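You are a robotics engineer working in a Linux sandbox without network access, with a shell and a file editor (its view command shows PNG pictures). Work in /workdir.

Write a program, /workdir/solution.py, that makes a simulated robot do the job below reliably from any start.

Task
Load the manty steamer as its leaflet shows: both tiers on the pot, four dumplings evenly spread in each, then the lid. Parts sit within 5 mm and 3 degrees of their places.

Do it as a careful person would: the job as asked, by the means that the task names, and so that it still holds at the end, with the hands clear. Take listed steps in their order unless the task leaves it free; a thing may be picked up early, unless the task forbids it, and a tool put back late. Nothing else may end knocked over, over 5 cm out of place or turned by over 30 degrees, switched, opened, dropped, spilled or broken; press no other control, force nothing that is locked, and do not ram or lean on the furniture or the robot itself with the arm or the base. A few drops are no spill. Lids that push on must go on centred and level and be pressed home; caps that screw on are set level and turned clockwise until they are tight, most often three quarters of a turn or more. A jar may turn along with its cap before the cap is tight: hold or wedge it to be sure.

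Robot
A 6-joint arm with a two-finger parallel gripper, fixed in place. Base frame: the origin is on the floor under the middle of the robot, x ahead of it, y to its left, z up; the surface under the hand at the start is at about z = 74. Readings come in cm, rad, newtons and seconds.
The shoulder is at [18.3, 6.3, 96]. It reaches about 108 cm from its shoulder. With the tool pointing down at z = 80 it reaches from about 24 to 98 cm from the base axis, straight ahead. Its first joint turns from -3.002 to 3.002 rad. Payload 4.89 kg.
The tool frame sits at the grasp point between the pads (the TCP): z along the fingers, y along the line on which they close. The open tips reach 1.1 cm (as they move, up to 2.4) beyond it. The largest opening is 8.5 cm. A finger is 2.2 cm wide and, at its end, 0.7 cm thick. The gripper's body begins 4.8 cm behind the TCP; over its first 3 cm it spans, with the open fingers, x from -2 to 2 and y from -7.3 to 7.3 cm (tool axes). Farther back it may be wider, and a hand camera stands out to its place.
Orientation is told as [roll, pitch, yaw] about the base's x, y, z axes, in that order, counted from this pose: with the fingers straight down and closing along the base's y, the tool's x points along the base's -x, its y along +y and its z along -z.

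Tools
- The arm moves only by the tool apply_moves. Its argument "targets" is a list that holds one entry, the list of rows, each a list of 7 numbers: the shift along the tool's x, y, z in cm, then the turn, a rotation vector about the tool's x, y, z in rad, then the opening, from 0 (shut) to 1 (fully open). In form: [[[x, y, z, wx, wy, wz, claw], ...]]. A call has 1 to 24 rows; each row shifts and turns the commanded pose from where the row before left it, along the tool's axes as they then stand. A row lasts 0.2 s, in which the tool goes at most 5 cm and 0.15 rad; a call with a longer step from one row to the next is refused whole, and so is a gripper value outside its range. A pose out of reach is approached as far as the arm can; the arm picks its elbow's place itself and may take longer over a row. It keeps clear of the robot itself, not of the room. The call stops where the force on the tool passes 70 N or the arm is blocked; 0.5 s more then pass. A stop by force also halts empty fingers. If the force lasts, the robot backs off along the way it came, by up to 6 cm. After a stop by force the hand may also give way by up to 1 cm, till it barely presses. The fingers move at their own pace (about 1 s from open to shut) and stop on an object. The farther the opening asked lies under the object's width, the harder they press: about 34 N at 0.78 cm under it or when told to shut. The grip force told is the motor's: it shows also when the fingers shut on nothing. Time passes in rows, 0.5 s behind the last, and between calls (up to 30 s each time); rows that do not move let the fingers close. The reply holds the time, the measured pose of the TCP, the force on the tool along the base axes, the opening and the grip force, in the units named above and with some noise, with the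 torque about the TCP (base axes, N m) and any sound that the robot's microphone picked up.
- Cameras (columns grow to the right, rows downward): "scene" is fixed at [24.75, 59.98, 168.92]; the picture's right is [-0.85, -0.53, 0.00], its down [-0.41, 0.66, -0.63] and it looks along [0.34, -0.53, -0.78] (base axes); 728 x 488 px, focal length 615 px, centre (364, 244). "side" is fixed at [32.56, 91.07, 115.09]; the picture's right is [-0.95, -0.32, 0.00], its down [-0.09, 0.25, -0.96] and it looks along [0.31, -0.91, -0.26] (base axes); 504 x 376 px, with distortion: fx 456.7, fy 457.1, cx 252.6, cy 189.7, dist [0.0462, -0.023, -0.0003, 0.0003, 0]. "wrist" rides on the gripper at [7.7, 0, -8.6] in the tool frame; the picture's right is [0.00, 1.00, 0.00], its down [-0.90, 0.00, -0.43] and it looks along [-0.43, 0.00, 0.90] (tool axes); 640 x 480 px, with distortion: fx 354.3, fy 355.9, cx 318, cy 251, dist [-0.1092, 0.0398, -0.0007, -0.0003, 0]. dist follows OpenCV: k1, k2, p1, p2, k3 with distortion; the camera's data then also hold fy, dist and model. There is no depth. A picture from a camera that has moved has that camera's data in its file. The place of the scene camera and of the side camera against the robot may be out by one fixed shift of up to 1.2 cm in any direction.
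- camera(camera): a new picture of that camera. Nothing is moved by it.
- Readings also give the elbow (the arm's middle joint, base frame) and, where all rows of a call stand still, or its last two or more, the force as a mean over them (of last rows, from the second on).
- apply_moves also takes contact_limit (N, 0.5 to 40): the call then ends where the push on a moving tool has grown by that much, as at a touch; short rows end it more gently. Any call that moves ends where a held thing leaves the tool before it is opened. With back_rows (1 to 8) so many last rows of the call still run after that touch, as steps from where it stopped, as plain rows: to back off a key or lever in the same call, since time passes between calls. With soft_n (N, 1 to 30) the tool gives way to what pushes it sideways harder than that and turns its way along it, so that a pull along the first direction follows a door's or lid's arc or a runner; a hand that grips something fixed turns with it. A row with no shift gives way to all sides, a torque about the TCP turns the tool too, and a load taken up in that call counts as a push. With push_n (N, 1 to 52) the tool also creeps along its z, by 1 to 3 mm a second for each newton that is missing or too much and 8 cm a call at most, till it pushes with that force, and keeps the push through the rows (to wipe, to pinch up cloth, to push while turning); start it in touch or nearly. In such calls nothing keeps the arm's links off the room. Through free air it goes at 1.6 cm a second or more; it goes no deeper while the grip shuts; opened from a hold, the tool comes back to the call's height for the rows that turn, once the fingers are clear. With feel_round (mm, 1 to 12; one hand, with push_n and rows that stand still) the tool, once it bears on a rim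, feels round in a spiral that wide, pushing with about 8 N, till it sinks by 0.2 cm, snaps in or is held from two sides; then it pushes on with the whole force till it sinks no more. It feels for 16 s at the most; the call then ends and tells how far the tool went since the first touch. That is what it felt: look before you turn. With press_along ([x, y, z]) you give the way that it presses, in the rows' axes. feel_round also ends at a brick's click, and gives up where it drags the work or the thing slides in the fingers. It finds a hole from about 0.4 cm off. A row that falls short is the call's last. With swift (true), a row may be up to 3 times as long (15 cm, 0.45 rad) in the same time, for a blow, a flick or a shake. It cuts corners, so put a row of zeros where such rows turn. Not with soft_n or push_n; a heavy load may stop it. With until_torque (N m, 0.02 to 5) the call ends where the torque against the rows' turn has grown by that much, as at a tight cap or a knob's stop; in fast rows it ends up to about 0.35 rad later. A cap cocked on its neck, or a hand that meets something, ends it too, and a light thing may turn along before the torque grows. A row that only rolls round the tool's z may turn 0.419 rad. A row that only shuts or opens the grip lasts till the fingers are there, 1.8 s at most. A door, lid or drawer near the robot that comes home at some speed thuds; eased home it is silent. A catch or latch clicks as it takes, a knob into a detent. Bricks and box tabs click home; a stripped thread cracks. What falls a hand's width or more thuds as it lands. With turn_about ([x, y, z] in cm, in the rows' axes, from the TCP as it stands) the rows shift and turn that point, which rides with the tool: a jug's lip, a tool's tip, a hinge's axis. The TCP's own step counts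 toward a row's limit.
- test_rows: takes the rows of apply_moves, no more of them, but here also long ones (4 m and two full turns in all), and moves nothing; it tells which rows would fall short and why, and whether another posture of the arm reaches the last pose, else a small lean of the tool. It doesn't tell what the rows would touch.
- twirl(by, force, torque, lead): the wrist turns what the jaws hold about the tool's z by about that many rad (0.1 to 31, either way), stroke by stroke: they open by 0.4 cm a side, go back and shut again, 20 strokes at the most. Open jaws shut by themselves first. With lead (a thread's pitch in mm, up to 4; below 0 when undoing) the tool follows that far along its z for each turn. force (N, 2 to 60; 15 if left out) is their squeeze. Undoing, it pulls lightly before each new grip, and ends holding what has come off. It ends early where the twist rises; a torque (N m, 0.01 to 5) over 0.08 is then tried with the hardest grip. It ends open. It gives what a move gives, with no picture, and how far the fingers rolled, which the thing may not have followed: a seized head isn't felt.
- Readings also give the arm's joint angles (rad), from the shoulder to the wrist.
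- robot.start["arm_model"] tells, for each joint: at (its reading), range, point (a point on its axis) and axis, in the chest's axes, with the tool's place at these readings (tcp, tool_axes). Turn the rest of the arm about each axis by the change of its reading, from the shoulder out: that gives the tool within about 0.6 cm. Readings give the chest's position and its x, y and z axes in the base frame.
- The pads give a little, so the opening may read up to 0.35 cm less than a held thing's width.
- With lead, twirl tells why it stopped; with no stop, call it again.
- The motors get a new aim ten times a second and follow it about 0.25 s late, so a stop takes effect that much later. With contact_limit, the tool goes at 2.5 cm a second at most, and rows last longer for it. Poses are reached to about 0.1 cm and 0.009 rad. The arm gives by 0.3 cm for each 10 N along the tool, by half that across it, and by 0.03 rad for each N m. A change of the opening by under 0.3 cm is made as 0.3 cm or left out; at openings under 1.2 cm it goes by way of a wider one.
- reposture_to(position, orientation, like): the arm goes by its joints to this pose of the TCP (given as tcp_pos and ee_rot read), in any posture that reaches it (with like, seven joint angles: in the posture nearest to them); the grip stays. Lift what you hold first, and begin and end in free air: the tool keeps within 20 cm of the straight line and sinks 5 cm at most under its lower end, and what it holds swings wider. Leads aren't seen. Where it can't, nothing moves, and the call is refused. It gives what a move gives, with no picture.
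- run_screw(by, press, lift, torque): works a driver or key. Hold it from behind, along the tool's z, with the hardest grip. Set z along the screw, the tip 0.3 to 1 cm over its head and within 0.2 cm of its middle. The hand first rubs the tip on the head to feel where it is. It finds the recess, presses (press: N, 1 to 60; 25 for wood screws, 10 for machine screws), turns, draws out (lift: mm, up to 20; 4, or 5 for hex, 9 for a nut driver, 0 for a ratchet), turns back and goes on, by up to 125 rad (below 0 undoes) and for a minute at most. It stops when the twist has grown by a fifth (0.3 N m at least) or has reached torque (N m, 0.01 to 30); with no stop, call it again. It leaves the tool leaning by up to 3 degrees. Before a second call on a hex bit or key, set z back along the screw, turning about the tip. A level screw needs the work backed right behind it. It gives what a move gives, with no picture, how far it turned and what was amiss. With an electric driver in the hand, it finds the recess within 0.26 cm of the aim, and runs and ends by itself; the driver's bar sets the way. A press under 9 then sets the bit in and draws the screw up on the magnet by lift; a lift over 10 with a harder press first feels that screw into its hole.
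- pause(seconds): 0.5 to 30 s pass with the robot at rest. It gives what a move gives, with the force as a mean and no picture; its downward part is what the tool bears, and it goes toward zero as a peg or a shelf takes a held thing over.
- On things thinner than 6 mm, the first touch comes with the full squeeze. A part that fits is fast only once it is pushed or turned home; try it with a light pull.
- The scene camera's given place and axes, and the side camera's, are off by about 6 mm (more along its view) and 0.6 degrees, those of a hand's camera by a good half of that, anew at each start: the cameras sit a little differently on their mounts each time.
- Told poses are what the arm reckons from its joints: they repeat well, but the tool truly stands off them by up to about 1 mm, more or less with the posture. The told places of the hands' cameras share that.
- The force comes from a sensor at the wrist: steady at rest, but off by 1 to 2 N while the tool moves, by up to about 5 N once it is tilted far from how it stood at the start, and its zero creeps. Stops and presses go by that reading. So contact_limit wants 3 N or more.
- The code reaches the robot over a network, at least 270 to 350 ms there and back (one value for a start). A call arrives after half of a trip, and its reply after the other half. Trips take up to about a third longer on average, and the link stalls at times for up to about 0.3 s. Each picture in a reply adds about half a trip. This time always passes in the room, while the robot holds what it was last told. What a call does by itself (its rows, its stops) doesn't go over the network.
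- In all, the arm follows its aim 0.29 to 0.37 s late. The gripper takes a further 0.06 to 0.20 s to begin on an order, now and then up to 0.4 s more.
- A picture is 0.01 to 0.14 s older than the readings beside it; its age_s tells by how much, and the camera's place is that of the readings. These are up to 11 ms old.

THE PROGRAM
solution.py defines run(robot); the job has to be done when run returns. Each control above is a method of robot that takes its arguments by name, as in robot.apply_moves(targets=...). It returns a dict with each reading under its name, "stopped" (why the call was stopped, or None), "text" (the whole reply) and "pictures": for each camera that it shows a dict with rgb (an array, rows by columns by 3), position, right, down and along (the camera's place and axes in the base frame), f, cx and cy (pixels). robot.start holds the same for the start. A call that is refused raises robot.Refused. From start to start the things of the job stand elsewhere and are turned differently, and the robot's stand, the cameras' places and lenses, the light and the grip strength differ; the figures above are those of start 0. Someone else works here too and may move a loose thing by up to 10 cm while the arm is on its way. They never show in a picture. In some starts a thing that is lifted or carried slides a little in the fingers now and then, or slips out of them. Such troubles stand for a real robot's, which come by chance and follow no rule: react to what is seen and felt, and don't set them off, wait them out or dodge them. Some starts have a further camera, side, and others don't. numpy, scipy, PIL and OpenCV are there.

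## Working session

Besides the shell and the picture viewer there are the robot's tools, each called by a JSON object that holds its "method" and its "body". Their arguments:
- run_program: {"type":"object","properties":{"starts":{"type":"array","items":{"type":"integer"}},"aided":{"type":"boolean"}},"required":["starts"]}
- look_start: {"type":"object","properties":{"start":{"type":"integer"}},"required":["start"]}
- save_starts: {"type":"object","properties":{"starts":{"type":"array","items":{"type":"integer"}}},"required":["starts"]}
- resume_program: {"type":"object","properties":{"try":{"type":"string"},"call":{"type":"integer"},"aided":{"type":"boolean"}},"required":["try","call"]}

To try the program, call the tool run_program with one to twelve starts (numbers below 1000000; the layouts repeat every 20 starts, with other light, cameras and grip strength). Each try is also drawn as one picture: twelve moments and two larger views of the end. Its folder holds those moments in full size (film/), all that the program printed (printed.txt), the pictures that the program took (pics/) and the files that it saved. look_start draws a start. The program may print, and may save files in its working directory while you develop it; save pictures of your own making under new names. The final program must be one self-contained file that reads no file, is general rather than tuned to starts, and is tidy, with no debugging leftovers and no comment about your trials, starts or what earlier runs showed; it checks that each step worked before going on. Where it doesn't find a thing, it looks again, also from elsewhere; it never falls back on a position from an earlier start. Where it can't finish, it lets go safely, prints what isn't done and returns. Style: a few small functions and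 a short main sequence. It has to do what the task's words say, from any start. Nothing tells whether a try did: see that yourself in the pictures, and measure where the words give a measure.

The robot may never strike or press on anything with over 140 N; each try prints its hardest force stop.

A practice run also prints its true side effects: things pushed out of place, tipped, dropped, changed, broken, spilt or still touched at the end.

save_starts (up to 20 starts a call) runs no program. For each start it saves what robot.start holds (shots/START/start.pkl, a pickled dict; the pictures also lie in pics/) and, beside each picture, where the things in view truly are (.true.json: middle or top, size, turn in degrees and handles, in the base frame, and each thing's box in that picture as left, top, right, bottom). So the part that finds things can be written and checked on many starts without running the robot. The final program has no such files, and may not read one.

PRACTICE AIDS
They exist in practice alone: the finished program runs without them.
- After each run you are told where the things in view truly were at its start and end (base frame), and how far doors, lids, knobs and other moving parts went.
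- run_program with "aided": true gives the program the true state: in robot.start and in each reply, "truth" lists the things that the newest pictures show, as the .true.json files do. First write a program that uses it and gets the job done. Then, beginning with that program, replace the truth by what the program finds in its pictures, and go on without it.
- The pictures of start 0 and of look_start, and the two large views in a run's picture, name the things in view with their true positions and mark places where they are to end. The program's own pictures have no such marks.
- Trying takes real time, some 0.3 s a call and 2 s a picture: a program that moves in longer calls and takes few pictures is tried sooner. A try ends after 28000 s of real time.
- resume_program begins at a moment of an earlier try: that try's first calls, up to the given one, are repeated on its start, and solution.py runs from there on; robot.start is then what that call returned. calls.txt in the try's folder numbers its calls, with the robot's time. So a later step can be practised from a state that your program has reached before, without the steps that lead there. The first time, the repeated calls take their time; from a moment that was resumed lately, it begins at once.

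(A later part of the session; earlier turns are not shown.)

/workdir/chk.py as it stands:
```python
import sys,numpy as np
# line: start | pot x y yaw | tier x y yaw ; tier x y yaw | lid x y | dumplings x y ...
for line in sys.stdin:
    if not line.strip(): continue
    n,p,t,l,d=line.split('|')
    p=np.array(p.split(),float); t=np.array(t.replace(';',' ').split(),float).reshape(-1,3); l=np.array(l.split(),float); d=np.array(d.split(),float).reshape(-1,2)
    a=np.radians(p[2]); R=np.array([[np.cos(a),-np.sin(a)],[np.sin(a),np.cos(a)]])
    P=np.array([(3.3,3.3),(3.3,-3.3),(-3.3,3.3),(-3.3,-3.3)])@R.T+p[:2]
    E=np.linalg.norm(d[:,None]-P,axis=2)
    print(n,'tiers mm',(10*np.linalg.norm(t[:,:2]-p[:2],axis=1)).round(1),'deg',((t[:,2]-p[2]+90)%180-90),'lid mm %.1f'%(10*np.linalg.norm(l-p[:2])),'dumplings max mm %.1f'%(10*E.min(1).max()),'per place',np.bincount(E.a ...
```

{"method": "run_program", "body": {"starts": [213,214,215,216,217,218,219,220,221,222]}}

```text
start 213: the program ran to its end; ended at 470 s after 227 calls; force stops 0; side effects: none; picture: runs/029_start213/film.png
truly, at the start (base frame, cm): steamer pot middle [64.7, -13.3, 78.2], turned 2.0 degrees; steamer tier middle [46.4, 13.7, 76.8], turned -93.0 degrees; frozen dumpling middle [49.6, -32.4, 76.9], turned 90.0 degrees; frozen dumpling middle [49.6, -39.8, 76.9], turned 137.0 degrees; frozen dumpling middle [49.6, -47.2, 76.9], turned -176.0 degrees; frozen dumpling middle [50.5, -58.0, 76.9], turned 34.0 degrees; steamer tier middle [67.9, 12.7, 76.8], turned -88.0 degrees; frozen dumpling middle [36.4, -32.2, 76.3], turned 129.0 degrees; frozen dumpling middle [41.8, -39.8, 76.9], turned -35.0 degrees; frozen dumpling middle [39.6, -47.9, 76.9], turned 160.0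 degrees; frozen dumpling middle [39.6, -56.9, 76.9], turned -155.0 degrees; steamer lid middle [66.5, -39.0, 76.9], turned -178.0 degrees; dumpling board middle [45.7, -43.5, 74.6], turned -90.0 degrees
truly, at the end (base frame, cm): steamer pot middle [64.7, -13.3, 78.2], turned 2.0 degrees; steamer tier middle [64.7, -13.4, 88.9], turned -179.0 degrees; frozen dumpling middle [67.9, -10.0, 83.6], turned 9.0 degrees; frozen dumpling middle [68.2, -16.5, 83.6], turned 137.0 degrees; frozen dumpling middle [61.3, -10.2, 83.6], turned -155.0 degrees; frozen dumpling middle [61.6, -16.8, 83.6], turned 155.0 degrees; steamer tier middle [64.8, -13.4, 84.3], turned 3.0 degrees; frozen dumpling middle [67.9, -9.9, 88.2], turned 5.0 degrees; frozen dumpling middle [68.3, -16.6, 88.2], turned -15.0 degrees; frozen dumpling middle [61.3, -10.3, 88.2], turned -170.0 degrees; frozen dumpling middle [61.6, -16.8, 88.2], turned -35.0 degrees; steamer lid middle [64.7, -13.4, 93.6], turned -145.0 degrees
truly, parts that move: light switch rocker turns from -7 (shut) to 7 (open) degrees: 7 at the start, 7 to 7 on the way, 7 at the end; pink bun box right front ear turns from 90 (shut) to 0 (open) degrees: -0 at the start, -0 to -0 on the way, -0 at the end

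start 214: the program ran to its end; ended at 516 s after 260 calls; force stops 0; side effects: none; picture: runs/029_start214/film.png
truly, at the start (base frame, cm): steamer pot middle [50.7, -14.0, 78.2], turned -91.0 degrees; steamer tier middle [35.2, 14.0, 76.8], turned -88.0 degrees; frozen dumpling middle [40.6, -30.6, 76.9], turned -172.0 degrees; frozen dumpling middle [39.6, -39.8, 76.9], turned 137.0 degrees; frozen dumpling middle [39.6, -47.2, 76.9], turned -176.0 degrees; frozen dumpling middle [41.0, -60.2, 76.3], turned 43.0 degrees; steamer tier middle [58.2, 14.2, 76.8], turned -94.0 degrees; frozen dumpling middle [28.4, -26.9, 76.2], turned 25.0 degrees; frozen dumpling middle [31.8, -39.8, 76.9], turned -35.0 degrees; frozen dumpling middle [28.3, -47.1, 76.9], turned 71.0 degrees; frozen dumpling middle [30.6, -57.9, 76.9], turned 149.0 degrees; steamer lid middle [60.1, -43.6, 76.9], turned -50.0 degrees; bun box leaflet middle [86.4, -31.0, 88.3], turned -90.0 degrees; steamer leaflet middle [80.2, 13.4, 88.3], turned -95.0 degrees
truly, at the end (base frame, cm): steamer pot middle [50.7, -14.0, 78.2], turned -91.0 degrees; steamer tier middle [50.8, -14.0, 88.9], turned -91.0 degrees; frozen dumpling middle [53.9, -17.3, 83.6], turned -172.0 degrees; frozen dumpling middle [47.3, -17.3, 83.6], turned 37.0 degrees; frozen dumpling middle [47.4, -17.3, 88.2], turned 103.0 degrees; frozen dumpling middle [54.2, -10.7, 83.6], turned 175.0 degrees; steamer tier middle [50.8, -13.9, 84.3], turned -91.0 degrees; frozen dumpling middle [47.5, -10.6, 83.6], turned 64.0 degrees; frozen dumpling middle [54.0, -17.4, 88.2], turned 35.0 degrees; frozen dumpling middle [54.1, -10.8, 88.2], turned -169.0 degrees; frozen dumpling middle [47.4, -10.7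, 88.2], turned -171.0 degrees; steamer lid middle [50.8, -14.1, 93.6], turned -21.0 degrees
truly, parts that move: pink bun box right front ear turns from 90 (shut) to 0 (open) degrees: -0 at the start, -0 to -0 on the way, -0 at the end; pink bun box front wall turns from 90 (shut) to 0 (open) degrees: 0 at the start, 0 to 0 on the way, 0 at the end
Setback: the fingers have missed the dumpling.

start 215: the program ran to its end; ended at 522 s after 260 calls; force stops 0; side effects: none; picture: runs/029_start215/film.png
truly, at the start (base frame, cm): steamer pot middle [52.9, -24.3, 78.2], turned -91.0 degrees; steamer tier middle [41.9, 3.0, 76.8], turned -81.0 degrees; frozen dumpling middle [46.3, -41.5, 76.9], turned 139.0 degrees; frozen dumpling middle [44.6, -49.8, 76.9], turned 137.0 degrees; frozen dumpling middle [44.6, -57.2, 76.9], turned -176.0 degrees; frozen dumpling middle [48.0, -64.4, 76.9], turned -36.0 degrees; steamer tier middle [69.1, 3.7, 76.8], turned -85.0 degrees; frozen dumpling middle [37.3, -38.6, 76.9], turned -39.0 degrees; frozen dumpling middle [36.8, -49.8, 76.9], turned -35.0 degrees; frozen dumpling middle [36.8, -57.2, 76.9], turned 12.0 degrees; frozen dumpling middle [32.9, -69.7, 76.3], turned 143.0 degrees; steamer lid middle [65.3, -50.2, 76.9], turned 17.0 degrees; steamer leaflet middle [91.4, 6.0, 88.3], turned -90.0 degrees
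truly, at the end (base frame, cm): steamer pot middle [52.9, -24.3, 78.2], turned -91.0 degrees; steamer tier middle [52.9, -24.2, 84.3], turned -91.0 degrees; frozen dumpling middle [49.6, -21.1, 83.6], turned 68.0 degrees; frozen dumpling middle [56.2, -21.0, 83.6], turned 47.0 degrees; frozen dumpling middle [56.2, -27.6, 83.6], turned 175.0 degrees; frozen dumpling middle [56.2, -21.1, 88.2], turned 79.0 degrees; steamer tier middle [52.9, -24.3, 88.9], turned -90.0 degrees; frozen dumpling middle [56.2, -27.7, 88.2], turned -19.0 degrees; frozen dumpling middle [49.6, -27.7, 83.6], turned -95.0 degrees; frozen dumpling middle [49.6, -21.0, 88.2], turned 42.0 degrees; frozen dumpling middle [49.6, -27.8, 88.2], turned 124.0 degrees; steamer lid middle [52.9, -24.3, 93.6], turned 53.0 degrees
truly, parts that move: pink bun box right front ear turns from 90 (shut) to 0 (open) degrees: -0 at the start, -0 to -0 on the way, -0 at the end; pink bun box left inner wall turns from 90 (shut) to 0 (open) degrees: 0 at the start, 0 to 0 on the way, 0 at the end; pink bun box left outer wall turns from 90 (shut) to 0 (open) degrees: 0 at the start, 0 to 0 on the way, 0 at the end; pink bun box front wall turns from 90 (shut) to 0 (open) degrees: 0 at the start, 0 to 0 on the way, 0 at the end
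Setback: it has slipped out of the fingers.

start 216: the program ran to its end; ended at 470 s after 224 calls; force stops 0; side effects: none; picture: runs/029_start216/film.png
truly, at the start (base frame, cm): steamer pot middle [56.8, -20.0, 78.2], turned -90.0 degrees; steamer tier middle [47.2, 7.5, 76.8], turned -89.0 degrees; frozen dumpling middle [53.6, -36.4, 76.9], turned 178.0 degrees; frozen dumpling middle [50.5, -43.6, 76.9], turned 2.0 degrees; frozen dumpling middle [51.9, -56.5, 76.9], turned 1.0 degrees; frozen dumpling middle [52.2, -62.9, 76.9], turned 100.0 degrees; steamer tier middle [69.8, 8.2, 76.8], turned -91.0 degrees; frozen dumpling middle [36.6, -33.4, 76.3], turned 160.0 degrees; frozen dumpling middle [41.8, -44.8, 76.9], turned -35.0 degrees; frozen dumpling middle [41.8, -52.2, 76.9], turned 12.0 degrees; frozen dumpling middle [36.1, -61.8, 76.3], turned -121.0 degrees; steamer lid middle [68.9, -44.6, 76.9], turned -94.0 degrees; dumpling board middle [45.7, -48.5, 74.6], turned -90.0 degrees
truly, at the end (base frame, cm): steamer pot middle [56.8, -20.0, 78.2], turned -90.0 degrees; steamer tier middle [56.7, -20.1, 84.3], turned -89.0 degrees; frozen dumpling middle [53.4, -16.9, 83.6], turned -142.0 degrees; frozen dumpling middle [53.5, -23.3, 83.6], turned 93.0 degrees; frozen dumpling middle [53.6, -23.4, 88.2], turned 101.0 degrees; frozen dumpling middle [60.1, -16.7, 88.2], turned -141.0 degrees; steamer tier middle [56.9, -20.1, 88.9], turned -89.0 degrees; frozen dumpling middle [60.1, -23.5, 83.6], turned 157.0 degrees; frozen dumpling middle [59.9, -16.7, 83.6], turned 75.0 degrees; frozen dumpling middle [60.1, -23.4, 88.2], turned 42.0 degrees; frozen dumpling middle [53.6, -17.0, 88.2], turned -176.0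 degrees; steamer lid middle [57.0, -20.1, 93.6], turned -63.0 degrees
truly, parts that move: pink bun box right front ear turns from 90 (shut) to 0 (open) degrees: -0 at the start, -0 to -0 on the way, -0 at the end; light switch rocker turns from -7 (shut) to 7 (open) degrees: 7 at the start, 7 to 7 on the way, 7 at the end

start 217: the program ran to its end; ended at 452 s after 238 calls; force stops 0; side effects: none; picture: runs/029_start217/film.png
truly, at the start (base frame, cm): steamer pot middle [63.0, -29.4, 78.2], turned -91.0 degrees; steamer tier middle [47.2, -2.3, 76.8], turned -88.0 degrees; frozen dumpling middle [48.9, -47.0, 76.9], turned 91.0 degrees; frozen dumpling middle [49.1, -54.4, 76.9], turned 138.0 degrees; frozen dumpling middle [49.7, -62.8, 76.9], turned -91.0 degrees; frozen dumpling middle [51.2, -71.6, 76.9], turned -176.0 degrees; steamer tier middle [68.0, -2.5, 76.8], turned -90.0 degrees; frozen dumpling middle [41.1, -47.2, 76.9], turned -81.0 degrees; frozen dumpling middle [41.3, -54.6, 76.9], turned -34.0 degrees; frozen dumpling middle [41.4, -62.0, 76.9], turned 13.0 degrees; frozen dumpling middle [41.6, -69.4, 76.9], turned 60.0 degrees; steamer lid middle [71.2, -58.6, 76.9], turned -118.0 degrees; dumpling board middle [45.2, -58.2, 74.6], turned -89.0 degrees
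truly, at the end (base frame, cm): steamer pot middle [63.0, -29.4, 78.2], turned -91.0 degrees; steamer tier middle [63.0, -29.4, 88.9], turned -91.0 degrees; frozen dumpling middle [66.3, -32.8, 83.6], turned 91.0 degrees; frozen dumpling middle [66.4, -26.2, 83.6], turned 38.0 degrees; frozen dumpling middle [66.3, -32.8, 88.2], turned -92.0 degrees; frozen dumpling middle [66.4, -26.2, 88.2], turned -66.0 degrees; steamer tier middle [62.9, -29.4, 84.3], turned -91.0 degrees; frozen dumpling middle [59.6, -32.6, 83.6], turned 29.0 degrees; frozen dumpling middle [59.7, -26.1, 83.6], turned -13.0 degrees; frozen dumpling middle [59.7, -32.7, 88.2], turned 123.0 degrees; frozen dumpling middle [59.7, -26.0, 88.2], turned 89.0 degrees; steamer lid middle [62.8, -29.4, 93.6], turned -89.0 degrees
truly, parts that move: pink bun box left front ear turns from 90 (shut) to 0 (open) degrees: -0 at the start, -0 to -0 on the way, -0 at the end; pink bun box right front ear turns from 90 (shut) to 0 (open) degrees: -0 at the start, -0 to -0 on the way, -0 at the end

start 218: the program ran to its end; ended at 493 s after 239 calls; force stops 0; side effects: none; picture: runs/029_start218/film.png
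truly, at the start (base frame, cm): steamer pot middle [58.3, -8.3, 78.2], turned -92.0 degrees; steamer tier middle [45.1, 18.1, 76.8], turned -90.0 degrees; frozen dumpling middle [52.6, -26.3, 76.9], turned 150.0 degrees; frozen dumpling middle [43.2, -35.1, 76.9], turned 125.0 degrees; frozen dumpling middle [49.6, -42.2, 76.9], turned -176.0 degrees; frozen dumpling middle [44.8, -52.3, 76.9], turned -98.0 degrees; steamer tier middle [69.2, 19.8, 76.8], turned -95.0 degrees; frozen dumpling middle [38.7, -21.7, 76.2], turned -128.0 degrees; frozen dumpling middle [40.3, -43.3, 76.9], turned -167.0 degrees; frozen dumpling middle [52.7, -49.4, 76.9], turned -107.0 degrees; frozen dumpling middle [35.9, -52.7, 76.2], turned 105.0 degrees; steamer lid middle [71.0, -37.3, 76.9], turned -137.0 degrees; dumpling board middle [45.7, -38.5, 74.6], turned -90.0 degrees; kefir jar lid middle [57.0, -68.2, 74.7], turned 90.0 degrees
truly, at the end (base frame, cm): steamer pot middle [58.3, -8.3, 78.2], turned -92.0 degrees; steamer tier middle [58.2, -8.3, 84.3], turned -92.0 degrees; frozen dumpling middle [61.5, -11.8, 83.6], turned 70.0 degrees; frozen dumpling middle [54.9, -4.9, 83.6], turned 135.0 degrees; frozen dumpling middle [61.4, -11.8, 88.2], turned -119.0 degrees; frozen dumpling middle [54.9, -5.0, 88.2], turned -93.0 degrees; steamer tier middle [58.1, -8.3, 88.9], turned -92.0 degrees; frozen dumpling middle [61.6, -5.1, 83.6], turned -5.0 degrees; frozen dumpling middle [61.5, -5.1, 88.2], turned -65.0 degrees; frozen dumpling middle [54.9, -11.5, 83.6], turned -36.0 degrees; frozen dumpling middle [54.9, -11.5, 88.2], turned 146.0 degrees; steamer lid middle [58.3, -8.3, 93.6], turned -139.0 degrees
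truly, parts that move: pink bun box right front ear turns from 90 (shut) to 0 (open) degrees: -0 at the start, -0 to -0 on the way, -0 at the end; pink bun box right wall top turns from 90 (shut) to 0 (open) degrees: 0 at the start, 0 to 0 on the way, 0 at the end; pink bun box front wall turns from 90 (shut) to 0 (open) degrees: 0 at the start, 0 to 0 on the way, 0 at the end; light switch rocker turns from -7 (shut) to 7 (open) degrees: 7 at the start, 7 to 7 on the way, 7 at the end
Setback: it has slipped out of the fingers.

start 219: the program ran to its end; ended at 515 s after 267 calls; force stops 0; side effects: none; picture: runs/029_start219/film.png
truly, at the start (base frame, cm): steamer pot middle [66.6, -25.9, 78.2], turned 100.0 degrees; steamer tier middle [47.0, 2.5, 76.8], turned -90.0 degrees; frozen dumpling middle [49.6, -38.8, 76.9], turned -133.0 degrees; frozen dumpling middle [48.0, -49.3, 76.9], turned -16.0 degrees; frozen dumpling middle [49.6, -57.2, 76.9], turned -176.0 degrees; frozen dumpling middle [52.3, -68.2, 76.9], turned -19.0 degrees; steamer tier middle [68.0, 2.5, 76.8], turned -90.0 degrees; frozen dumpling middle [36.3, -42.4, 76.3], turned -71.0 degrees; frozen dumpling middle [38.4, -50.9, 76.9], turned 64.0 degrees; frozen dumpling middle [40.4, -59.4, 76.9], turned -77.0 degrees; frozen dumpling middle [36.5, -68.4, 76.3], turned -101.0 degrees; steamer lid middle [67.9, -54.6, 76.9], turned -168.0 degrees; dumpling board middle [45.7, -53.5, 74.6], turned -90.0 degrees
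truly, at the end (base frame, cm): steamer pot middle [66.6, -25.9, 78.2], turned 100.0 degrees; steamer tier middle [66.5, -25.8, 84.3], turned -80.0 degrees; frozen dumpling middle [69.2, -22.0, 83.6], turned 156.0 degrees; frozen dumpling middle [70.4, -28.4, 83.6], turned 5.0 degrees; frozen dumpling middle [64.0, -29.5, 83.6], turned -45.0 degrees; frozen dumpling middle [63.8, -29.7, 88.2], turned -70.0 degrees; steamer tier middle [66.5, -25.8, 88.9], turned -80.0 degrees; frozen dumpling middle [62.8, -23.1, 88.2], turned -110.0 degrees; frozen dumpling middle [70.5, -28.5, 88.2], turned 95.0 degrees; frozen dumpling middle [62.8, -23.1, 83.6], turned -53.0 degrees; frozen dumpling middle [69.3, -21.7, 88.2], turned 101.0 degrees; steamer lid middle [66.4, -25.7, 93.6], turned -159.0 degrees; bun box leaflet middle [96.4, -41.0, 88.3], turned -90.0 degrees
truly, parts that move: light switch rocker turns from -7 (shut) to 7 (open) degrees: 7 at the start, 7 to 7 on the way, 7 at the end; pink bun box left inner wall turns from 90 (shut) to 0 (open) degrees: 0 at the start, 0 to 0 on the way, 0 at the end; pink bun box left wall top turns from 90 (shut) to 0 (open) degrees: 0 at the start, 0 to 0 on the way, 0 at the end; pink bun box left front ear turns from 90 (shut) to 0 (open) degrees: -0 at the start, -0 to -0 on the way, -0 at the end; pink bun box right outer wall turns from 90 (shut) to 0 (open) degrees: 0 at the start, 0 to 0 on the way, 0 at the end; pink bun box front wall turns from 90 (shut) to 0 (open) degrees: 0 at the start, 0 to 0 on the way, 0 at the end; pink bun box right front ear turns from 90 (shut) to 0 (open) degrees: -0 at the start, -0 to -0 on the way, -0 at the end
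Setback: it has slipped out of the fingers.

start 220: the program ran to its end; ended at 467 s after 223 calls; force stops 0; side effects: none; picture: runs/029_start220/film.png
truly, at the start (base frame, cm): steamer pot middle [52.6, -13.4, 78.2], turned -88.0 degrees; steamer tier middle [42.0, 12.5, 76.8], turned -90.0 degrees; frozen dumpling middle [46.0, -31.0, 76.9], turned -87.0 degrees; frozen dumpling middle [47.4, -39.5, 76.9], turned 44.0 degrees; frozen dumpling middle [44.6, -47.2, 76.9], turned -176.0 degrees; frozen dumpling middle [47.1, -57.6, 76.9], turned -157.0 degrees; steamer tier middle [63.0, 12.5, 76.8], turned -90.0 degrees; frozen dumpling middle [37.7, -27.1, 76.3], turned 52.0 degrees; frozen dumpling middle [31.3, -39.3, 76.3], turned 96.0 degrees; frozen dumpling middle [36.8, -47.2, 76.9], turned 12.0 degrees; frozen dumpling middle [33.4, -54.6, 76.9], turned 36.0 degrees; steamer lid middle [63.7, -36.8, 76.9], turned -88.0 degrees; checked towel middle [46.9, 37.2, 76.0], its own corners [[43.9, 44.1, 74.1], [56.3, 39.1, 74.1], [58.5, 29.7, 74.1], [36.6, 35.2, 74.2]], 22% lying open; steamer leaflet middle [87.6, 21.8, 88.3], turned -99.0 degrees
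truly, at the end (base frame, cm): steamer pot middle [52.6, -13.4, 78.2], turned -88.0 degrees; steamer tier middle [52.4, -13.5, 88.9], turned -88.0 degrees; frozen dumpling middle [55.9, -16.7, 83.6], turned -86.0 degrees; frozen dumpling middle [49.3, -16.8, 83.6], turned -25.0 degrees; frozen dumpling middle [55.7, -10.1, 83.6], turned -85.0 degrees; frozen dumpling middle [55.8, -16.6, 88.2], turned -127.0 degrees; steamer tier middle [52.5, -13.4, 84.3], turned -88.0 degrees; frozen dumpling middle [49.2, -10.5, 88.2], turned 99.0 degrees; frozen dumpling middle [55.7, -10.1, 88.2], turned -34.0 degrees; frozen dumpling middle [49.0, -10.3, 83.6], turned 41.0 degrees; frozen dumpling middle [49.3, -16.8, 88.2], turned -15.0 degrees; steamer lid middle [52.5, -13.4, 93.6], turned -56.0 degrees
truly, parts that move: pink bun box left front ear turns from 90 (shut) to 0 (open) degrees: -0 at the start, -0 to -0 on the way, -0 at the end; light switch rocker turns from -7 (shut) to 7 (open) degrees: 7 at the start, 7 to 7 on the way, 7 at the end; pink bun box front wall turns from 90 (shut) to 0 (open) degrees: 0 at the start, 0 to 0 on the way, 0 at the end

start 221: the program ran to its end; ended at 474 s after 229 calls; force stops 0; side effects: none; picture: runs/029_start221/film.png
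truly, at the start (base frame, cm): steamer pot middle [55.5, -24.7, 78.2], turned -87.0 degrees; steamer tier middle [35.8, 7.6, 76.8], turned -92.0 degrees; frozen dumpling middle [38.9, -34.4, 76.9], turned -133.0 degrees; frozen dumpling middle [39.9, -43.8, 76.9], turned 96.0 degrees; frozen dumpling middle [39.6, -52.2, 76.9], turned -176.0 degrees; frozen dumpling middle [40.6, -65.3, 76.2], turned -143.0 degrees; steamer tier middle [56.8, 9.4, 76.8], turned -93.0 degrees; frozen dumpling middle [29.5, -35.2, 76.9], turned 14.0 degrees; frozen dumpling middle [31.5, -43.1, 76.9], turned 139.0 degrees; frozen dumpling middle [31.8, -52.2, 76.9], turned 12.0 degrees; frozen dumpling middle [26.0, -62.8, 76.2], turned 29.0 degrees; steamer lid middle [57.8, -51.0, 76.9], turned 159.0 degrees; dumpling board middle [35.7, -48.5, 74.6], turned -90.0 degrees
truly, at the end (base frame, cm): steamer pot middle [55.5, -24.7, 78.2], turned -87.0 degrees; steamer tier middle [55.6, -24.7, 88.9], turned -87.0 degrees; frozen dumpling middle [59.1, -27.8, 83.6], turned -121.0 degrees; frozen dumpling middle [52.4, -27.9, 83.6], turned -154.0 degrees; frozen dumpling middle [52.2, -21.5, 83.6], turned -166.0 degrees; frozen dumpling middle [52.3, -28.2, 88.2], turned -178.0 degrees; steamer tier middle [55.4, -24.6, 84.3], turned -87.0 degrees; frozen dumpling middle [58.9, -21.2, 88.2], turned 124.0 degrees; frozen dumpling middle [58.8, -21.1, 83.6], turned -109.0 degrees; frozen dumpling middle [59.1, -27.8, 88.2], turned 52.0 degrees; frozen dumpling middle [52.3, -21.6, 88.2], turned 157.0 degrees; steamer lid middle [55.6, -24.7, 93.6], turned -169.0 degrees; bun box leaflet middle [86.4, -36.0, 88.3], turned -90.0 degrees

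start 222: the program ran to its end; ended at 468 s after 250 calls; force stops 0; side effects: none; picture: runs/029_start222/film.png
truly, at the start (base frame, cm): steamer pot middle [70.5, -19.1, 78.2], turned 8.0 degrees; steamer tier middle [51.2, 8.0, 76.8], turned -87.0 degrees; frozen dumpling middle [56.0, -35.4, 76.9], turned -72.0 degrees; frozen dumpling middle [57.1, -44.8, 76.9], turned 44.0 degrees; frozen dumpling middle [54.6, -52.2, 76.9], turned -176.0 degrees; frozen dumpling middle [56.0, -62.5, 76.9], turned 39.0 degrees; steamer tier middle [75.9, 2.6, 76.8], turned -178.0 degrees; frozen dumpling middle [46.8, -37.4, 76.9], turned -82.0 degrees; frozen dumpling middle [46.8, -44.8, 76.9], turned -35.0 degrees; frozen dumpling middle [46.8, -52.2, 76.9], turned 12.0 degrees; frozen dumpling middle [41.0, -64.3, 75.7], turned -76.0 degrees; steamer lid middle [74.5, -44.1, 76.9], turned 160.0 degrees; dumpling board middle [50.7, -48.5, 74.6], turned -90.0 degrees
truly, at the end (base frame, cm): steamer pot middle [70.5, -19.1, 78.2], turned 8.0 degrees; steamer tier middle [70.4, -19.0, 88.9], turned -172.0 degrees; frozen dumpling middle [73.2, -15.3, 83.6], turned -152.0 degrees; frozen dumpling middle [74.0, -21.8, 83.6], turned 64.0 degrees; frozen dumpling middle [66.7, -16.3, 83.6], turned -176.0 degrees; frozen dumpling middle [66.8, -16.2, 88.2], turned 69.0 degrees; steamer tier middle [70.3, -19.0, 84.3], turned -172.0 degrees; frozen dumpling middle [67.6, -22.8, 83.6], turned -151.0 degrees; frozen dumpling middle [73.3, -15.4, 88.2], turned 75.0 degrees; frozen dumpling middle [74.2, -21.8, 88.2], turned 42.0 degrees; frozen dumpling middle [67.6, -22.8, 88.2], turned -106.0 degrees; steamer lid middle [70.5, -19.0, 93.6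], turned -162.0 degrees
truly, parts that move: light switch rocker turns from -7 (shut) to 7 (open) degrees: 7 at the start, 7 to 7 on the way, 7 at the end
```

```bash
cd /workdir && python3 chk.py <<'E'
213|64.7 -13.3 2|64.7 -13.4 -179;64.8 -13.4 3|64.7 -13.4|67.9 -10.0 68.2 -16.5 61.3 -10.2 61.6 -16.8 67.9 -9.9 68.3 -16.6 61.3 -10.3 61.6 -16.8
214|50.7 -14.0 -91|50.8 -14.0 -91;50.8 -13.9 -91|50.8 -14.1|53.9 -17.3 47.3 -17.3 47.4 -17.3 54.2 -10.7 47.5 -10.6 54.0 -17.4 54.1 -10.8 47.4 -10.7
215|52.9 -24.3 -91|52.9 -24.2 -91;52.9 -24.3 -90|52.9 -24.3|49.6 -21.1 56.2 -21.0 56.2 -27.6 56.2 -21.1 56.2 -27.7 49.6 -27.7 49.6 -21.0 49.6 -27.8
216|56.8 -20.0 -90|56.7 -20.1 -89;56.9 -20.1 -89|57.0 -20.1|53.4 -16.9 53.5 -23.3 53.6 -23.4 60.1 -16.7 60.1 -23.5 59.9 -16.7 60.1 -23.4 53.6 -17.0
217|63.0 -29.4 -91|63.0 -29.4 -91;62.9 -29.4 -91|62.8 -29.4|66.3 -32.8 66.4 -26.2 66.3 -32.8 66.4 -26.2 59.6 -32.6 59.7 -26.1 59.7 -32.7 59.7 -26.0
218|58.3 -8.3 -92|58.2 -8.3 -92;58.1 -8.3 -92|58.3 -8.3|61.5 -11.8 54.9 -4.9 61.4 -11.8 54.9 -5.0 61.6 -5.1 61.5 -5.1 54.9 -11.5 54.9 -11.5
219|66.6 -25.9 100|66.5 -25.8 -80;66.5 -25.8 -80|66.4 -25.7|69.2 -22.0 70.4 -28.4 64.0 -29.5 63.8 -29.7 62.8 -23.1 70.5 -28.5 62.8 -23.1 69.3 -21.7
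220|52.6 -13.4 -88|52.4 -13.5 -88;52.5 -13.4 -88|52.5 -13.4|55.9 -16.7 49.3 -16.8 55.7 -10.1 55.8 -16.6 49.2 -10.5 55.7 -10.1 49.0 -10.3 49.3 -16.8
221|55.5 -24.7 -87|55.6 -24.7 -87;55.4 -24.6 -87|55.6 -24.7|59.1 -27.8 52.4 -27.9 52.2 -21.5 52.3 -28.2 58.9 -21.2 58.8 -21.1 59.1 -27.8 52.3 -21.6
222|70.5 -19.1 8|70.4 -19.0 -172;70.3 -19.0 -172|70.5 -19.0|73.2 -15.3 74.0 -21.8 66.7 -16.3 66.8 -16.2 67.6 -22.8 73.3 -15.4 74.2 -21.8 67.6 -22.8
E
cat runs/029_start219/printed.txt | head; ls runs/029_start219
```

```text
213 tiers mm [1.  1.4] deg [-1.  1.] lid mm 1.0 dumplings max mm 2.2 per place [2 2 2 2]
214 tiers mm [1.  1.4] deg [0. 0.] lid mm 1.4 dumplings max mm 1.5 per place [2 2 2 2]
215 tiers mm [1. 0.] deg [0. 1.] lid mm 0.0 dumplings max mm 2.6 per place [2 2 2 2]
216 tiers mm [1.4 1.4] deg [1. 1.] lid mm 2.2 dumplings max mm 3.2 per place [2 2 2 2]
217 tiers mm [0. 1.] deg [0. 0.] lid mm 2.0 dumplings max mm 0.8 per place [2 2 2 2]
218 tiers mm [1. 2.] deg [0. 0.] lid mm 0.0 dumplings max mm 2.4 per place [2 2 2 2]
219 tiers mm [1.4 1.4] deg [0. 0.] lid mm 2.8 dumplings max mm 3.8 per place [2 2 2 2]
220 tiers mm [2.2 1. ] deg [0. 0.] lid mm 1.0 dumplings max mm 2.8 per place [2 2 2 2]
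221 tiers mm [1.  1.4] deg [0. 0.] lid mm 1.0 dumplings max mm 2.8 per place [2 2 2 2]
222 tiers mm [1.4 2.2] deg [0. 0.] lid mm 1.0 dumplings max mm 2.5 per place [2 2 2 2]
Setback: it has slipped out of the fingers.
calls.txt
film
film.png
pics
printed.txt
solution.py
```

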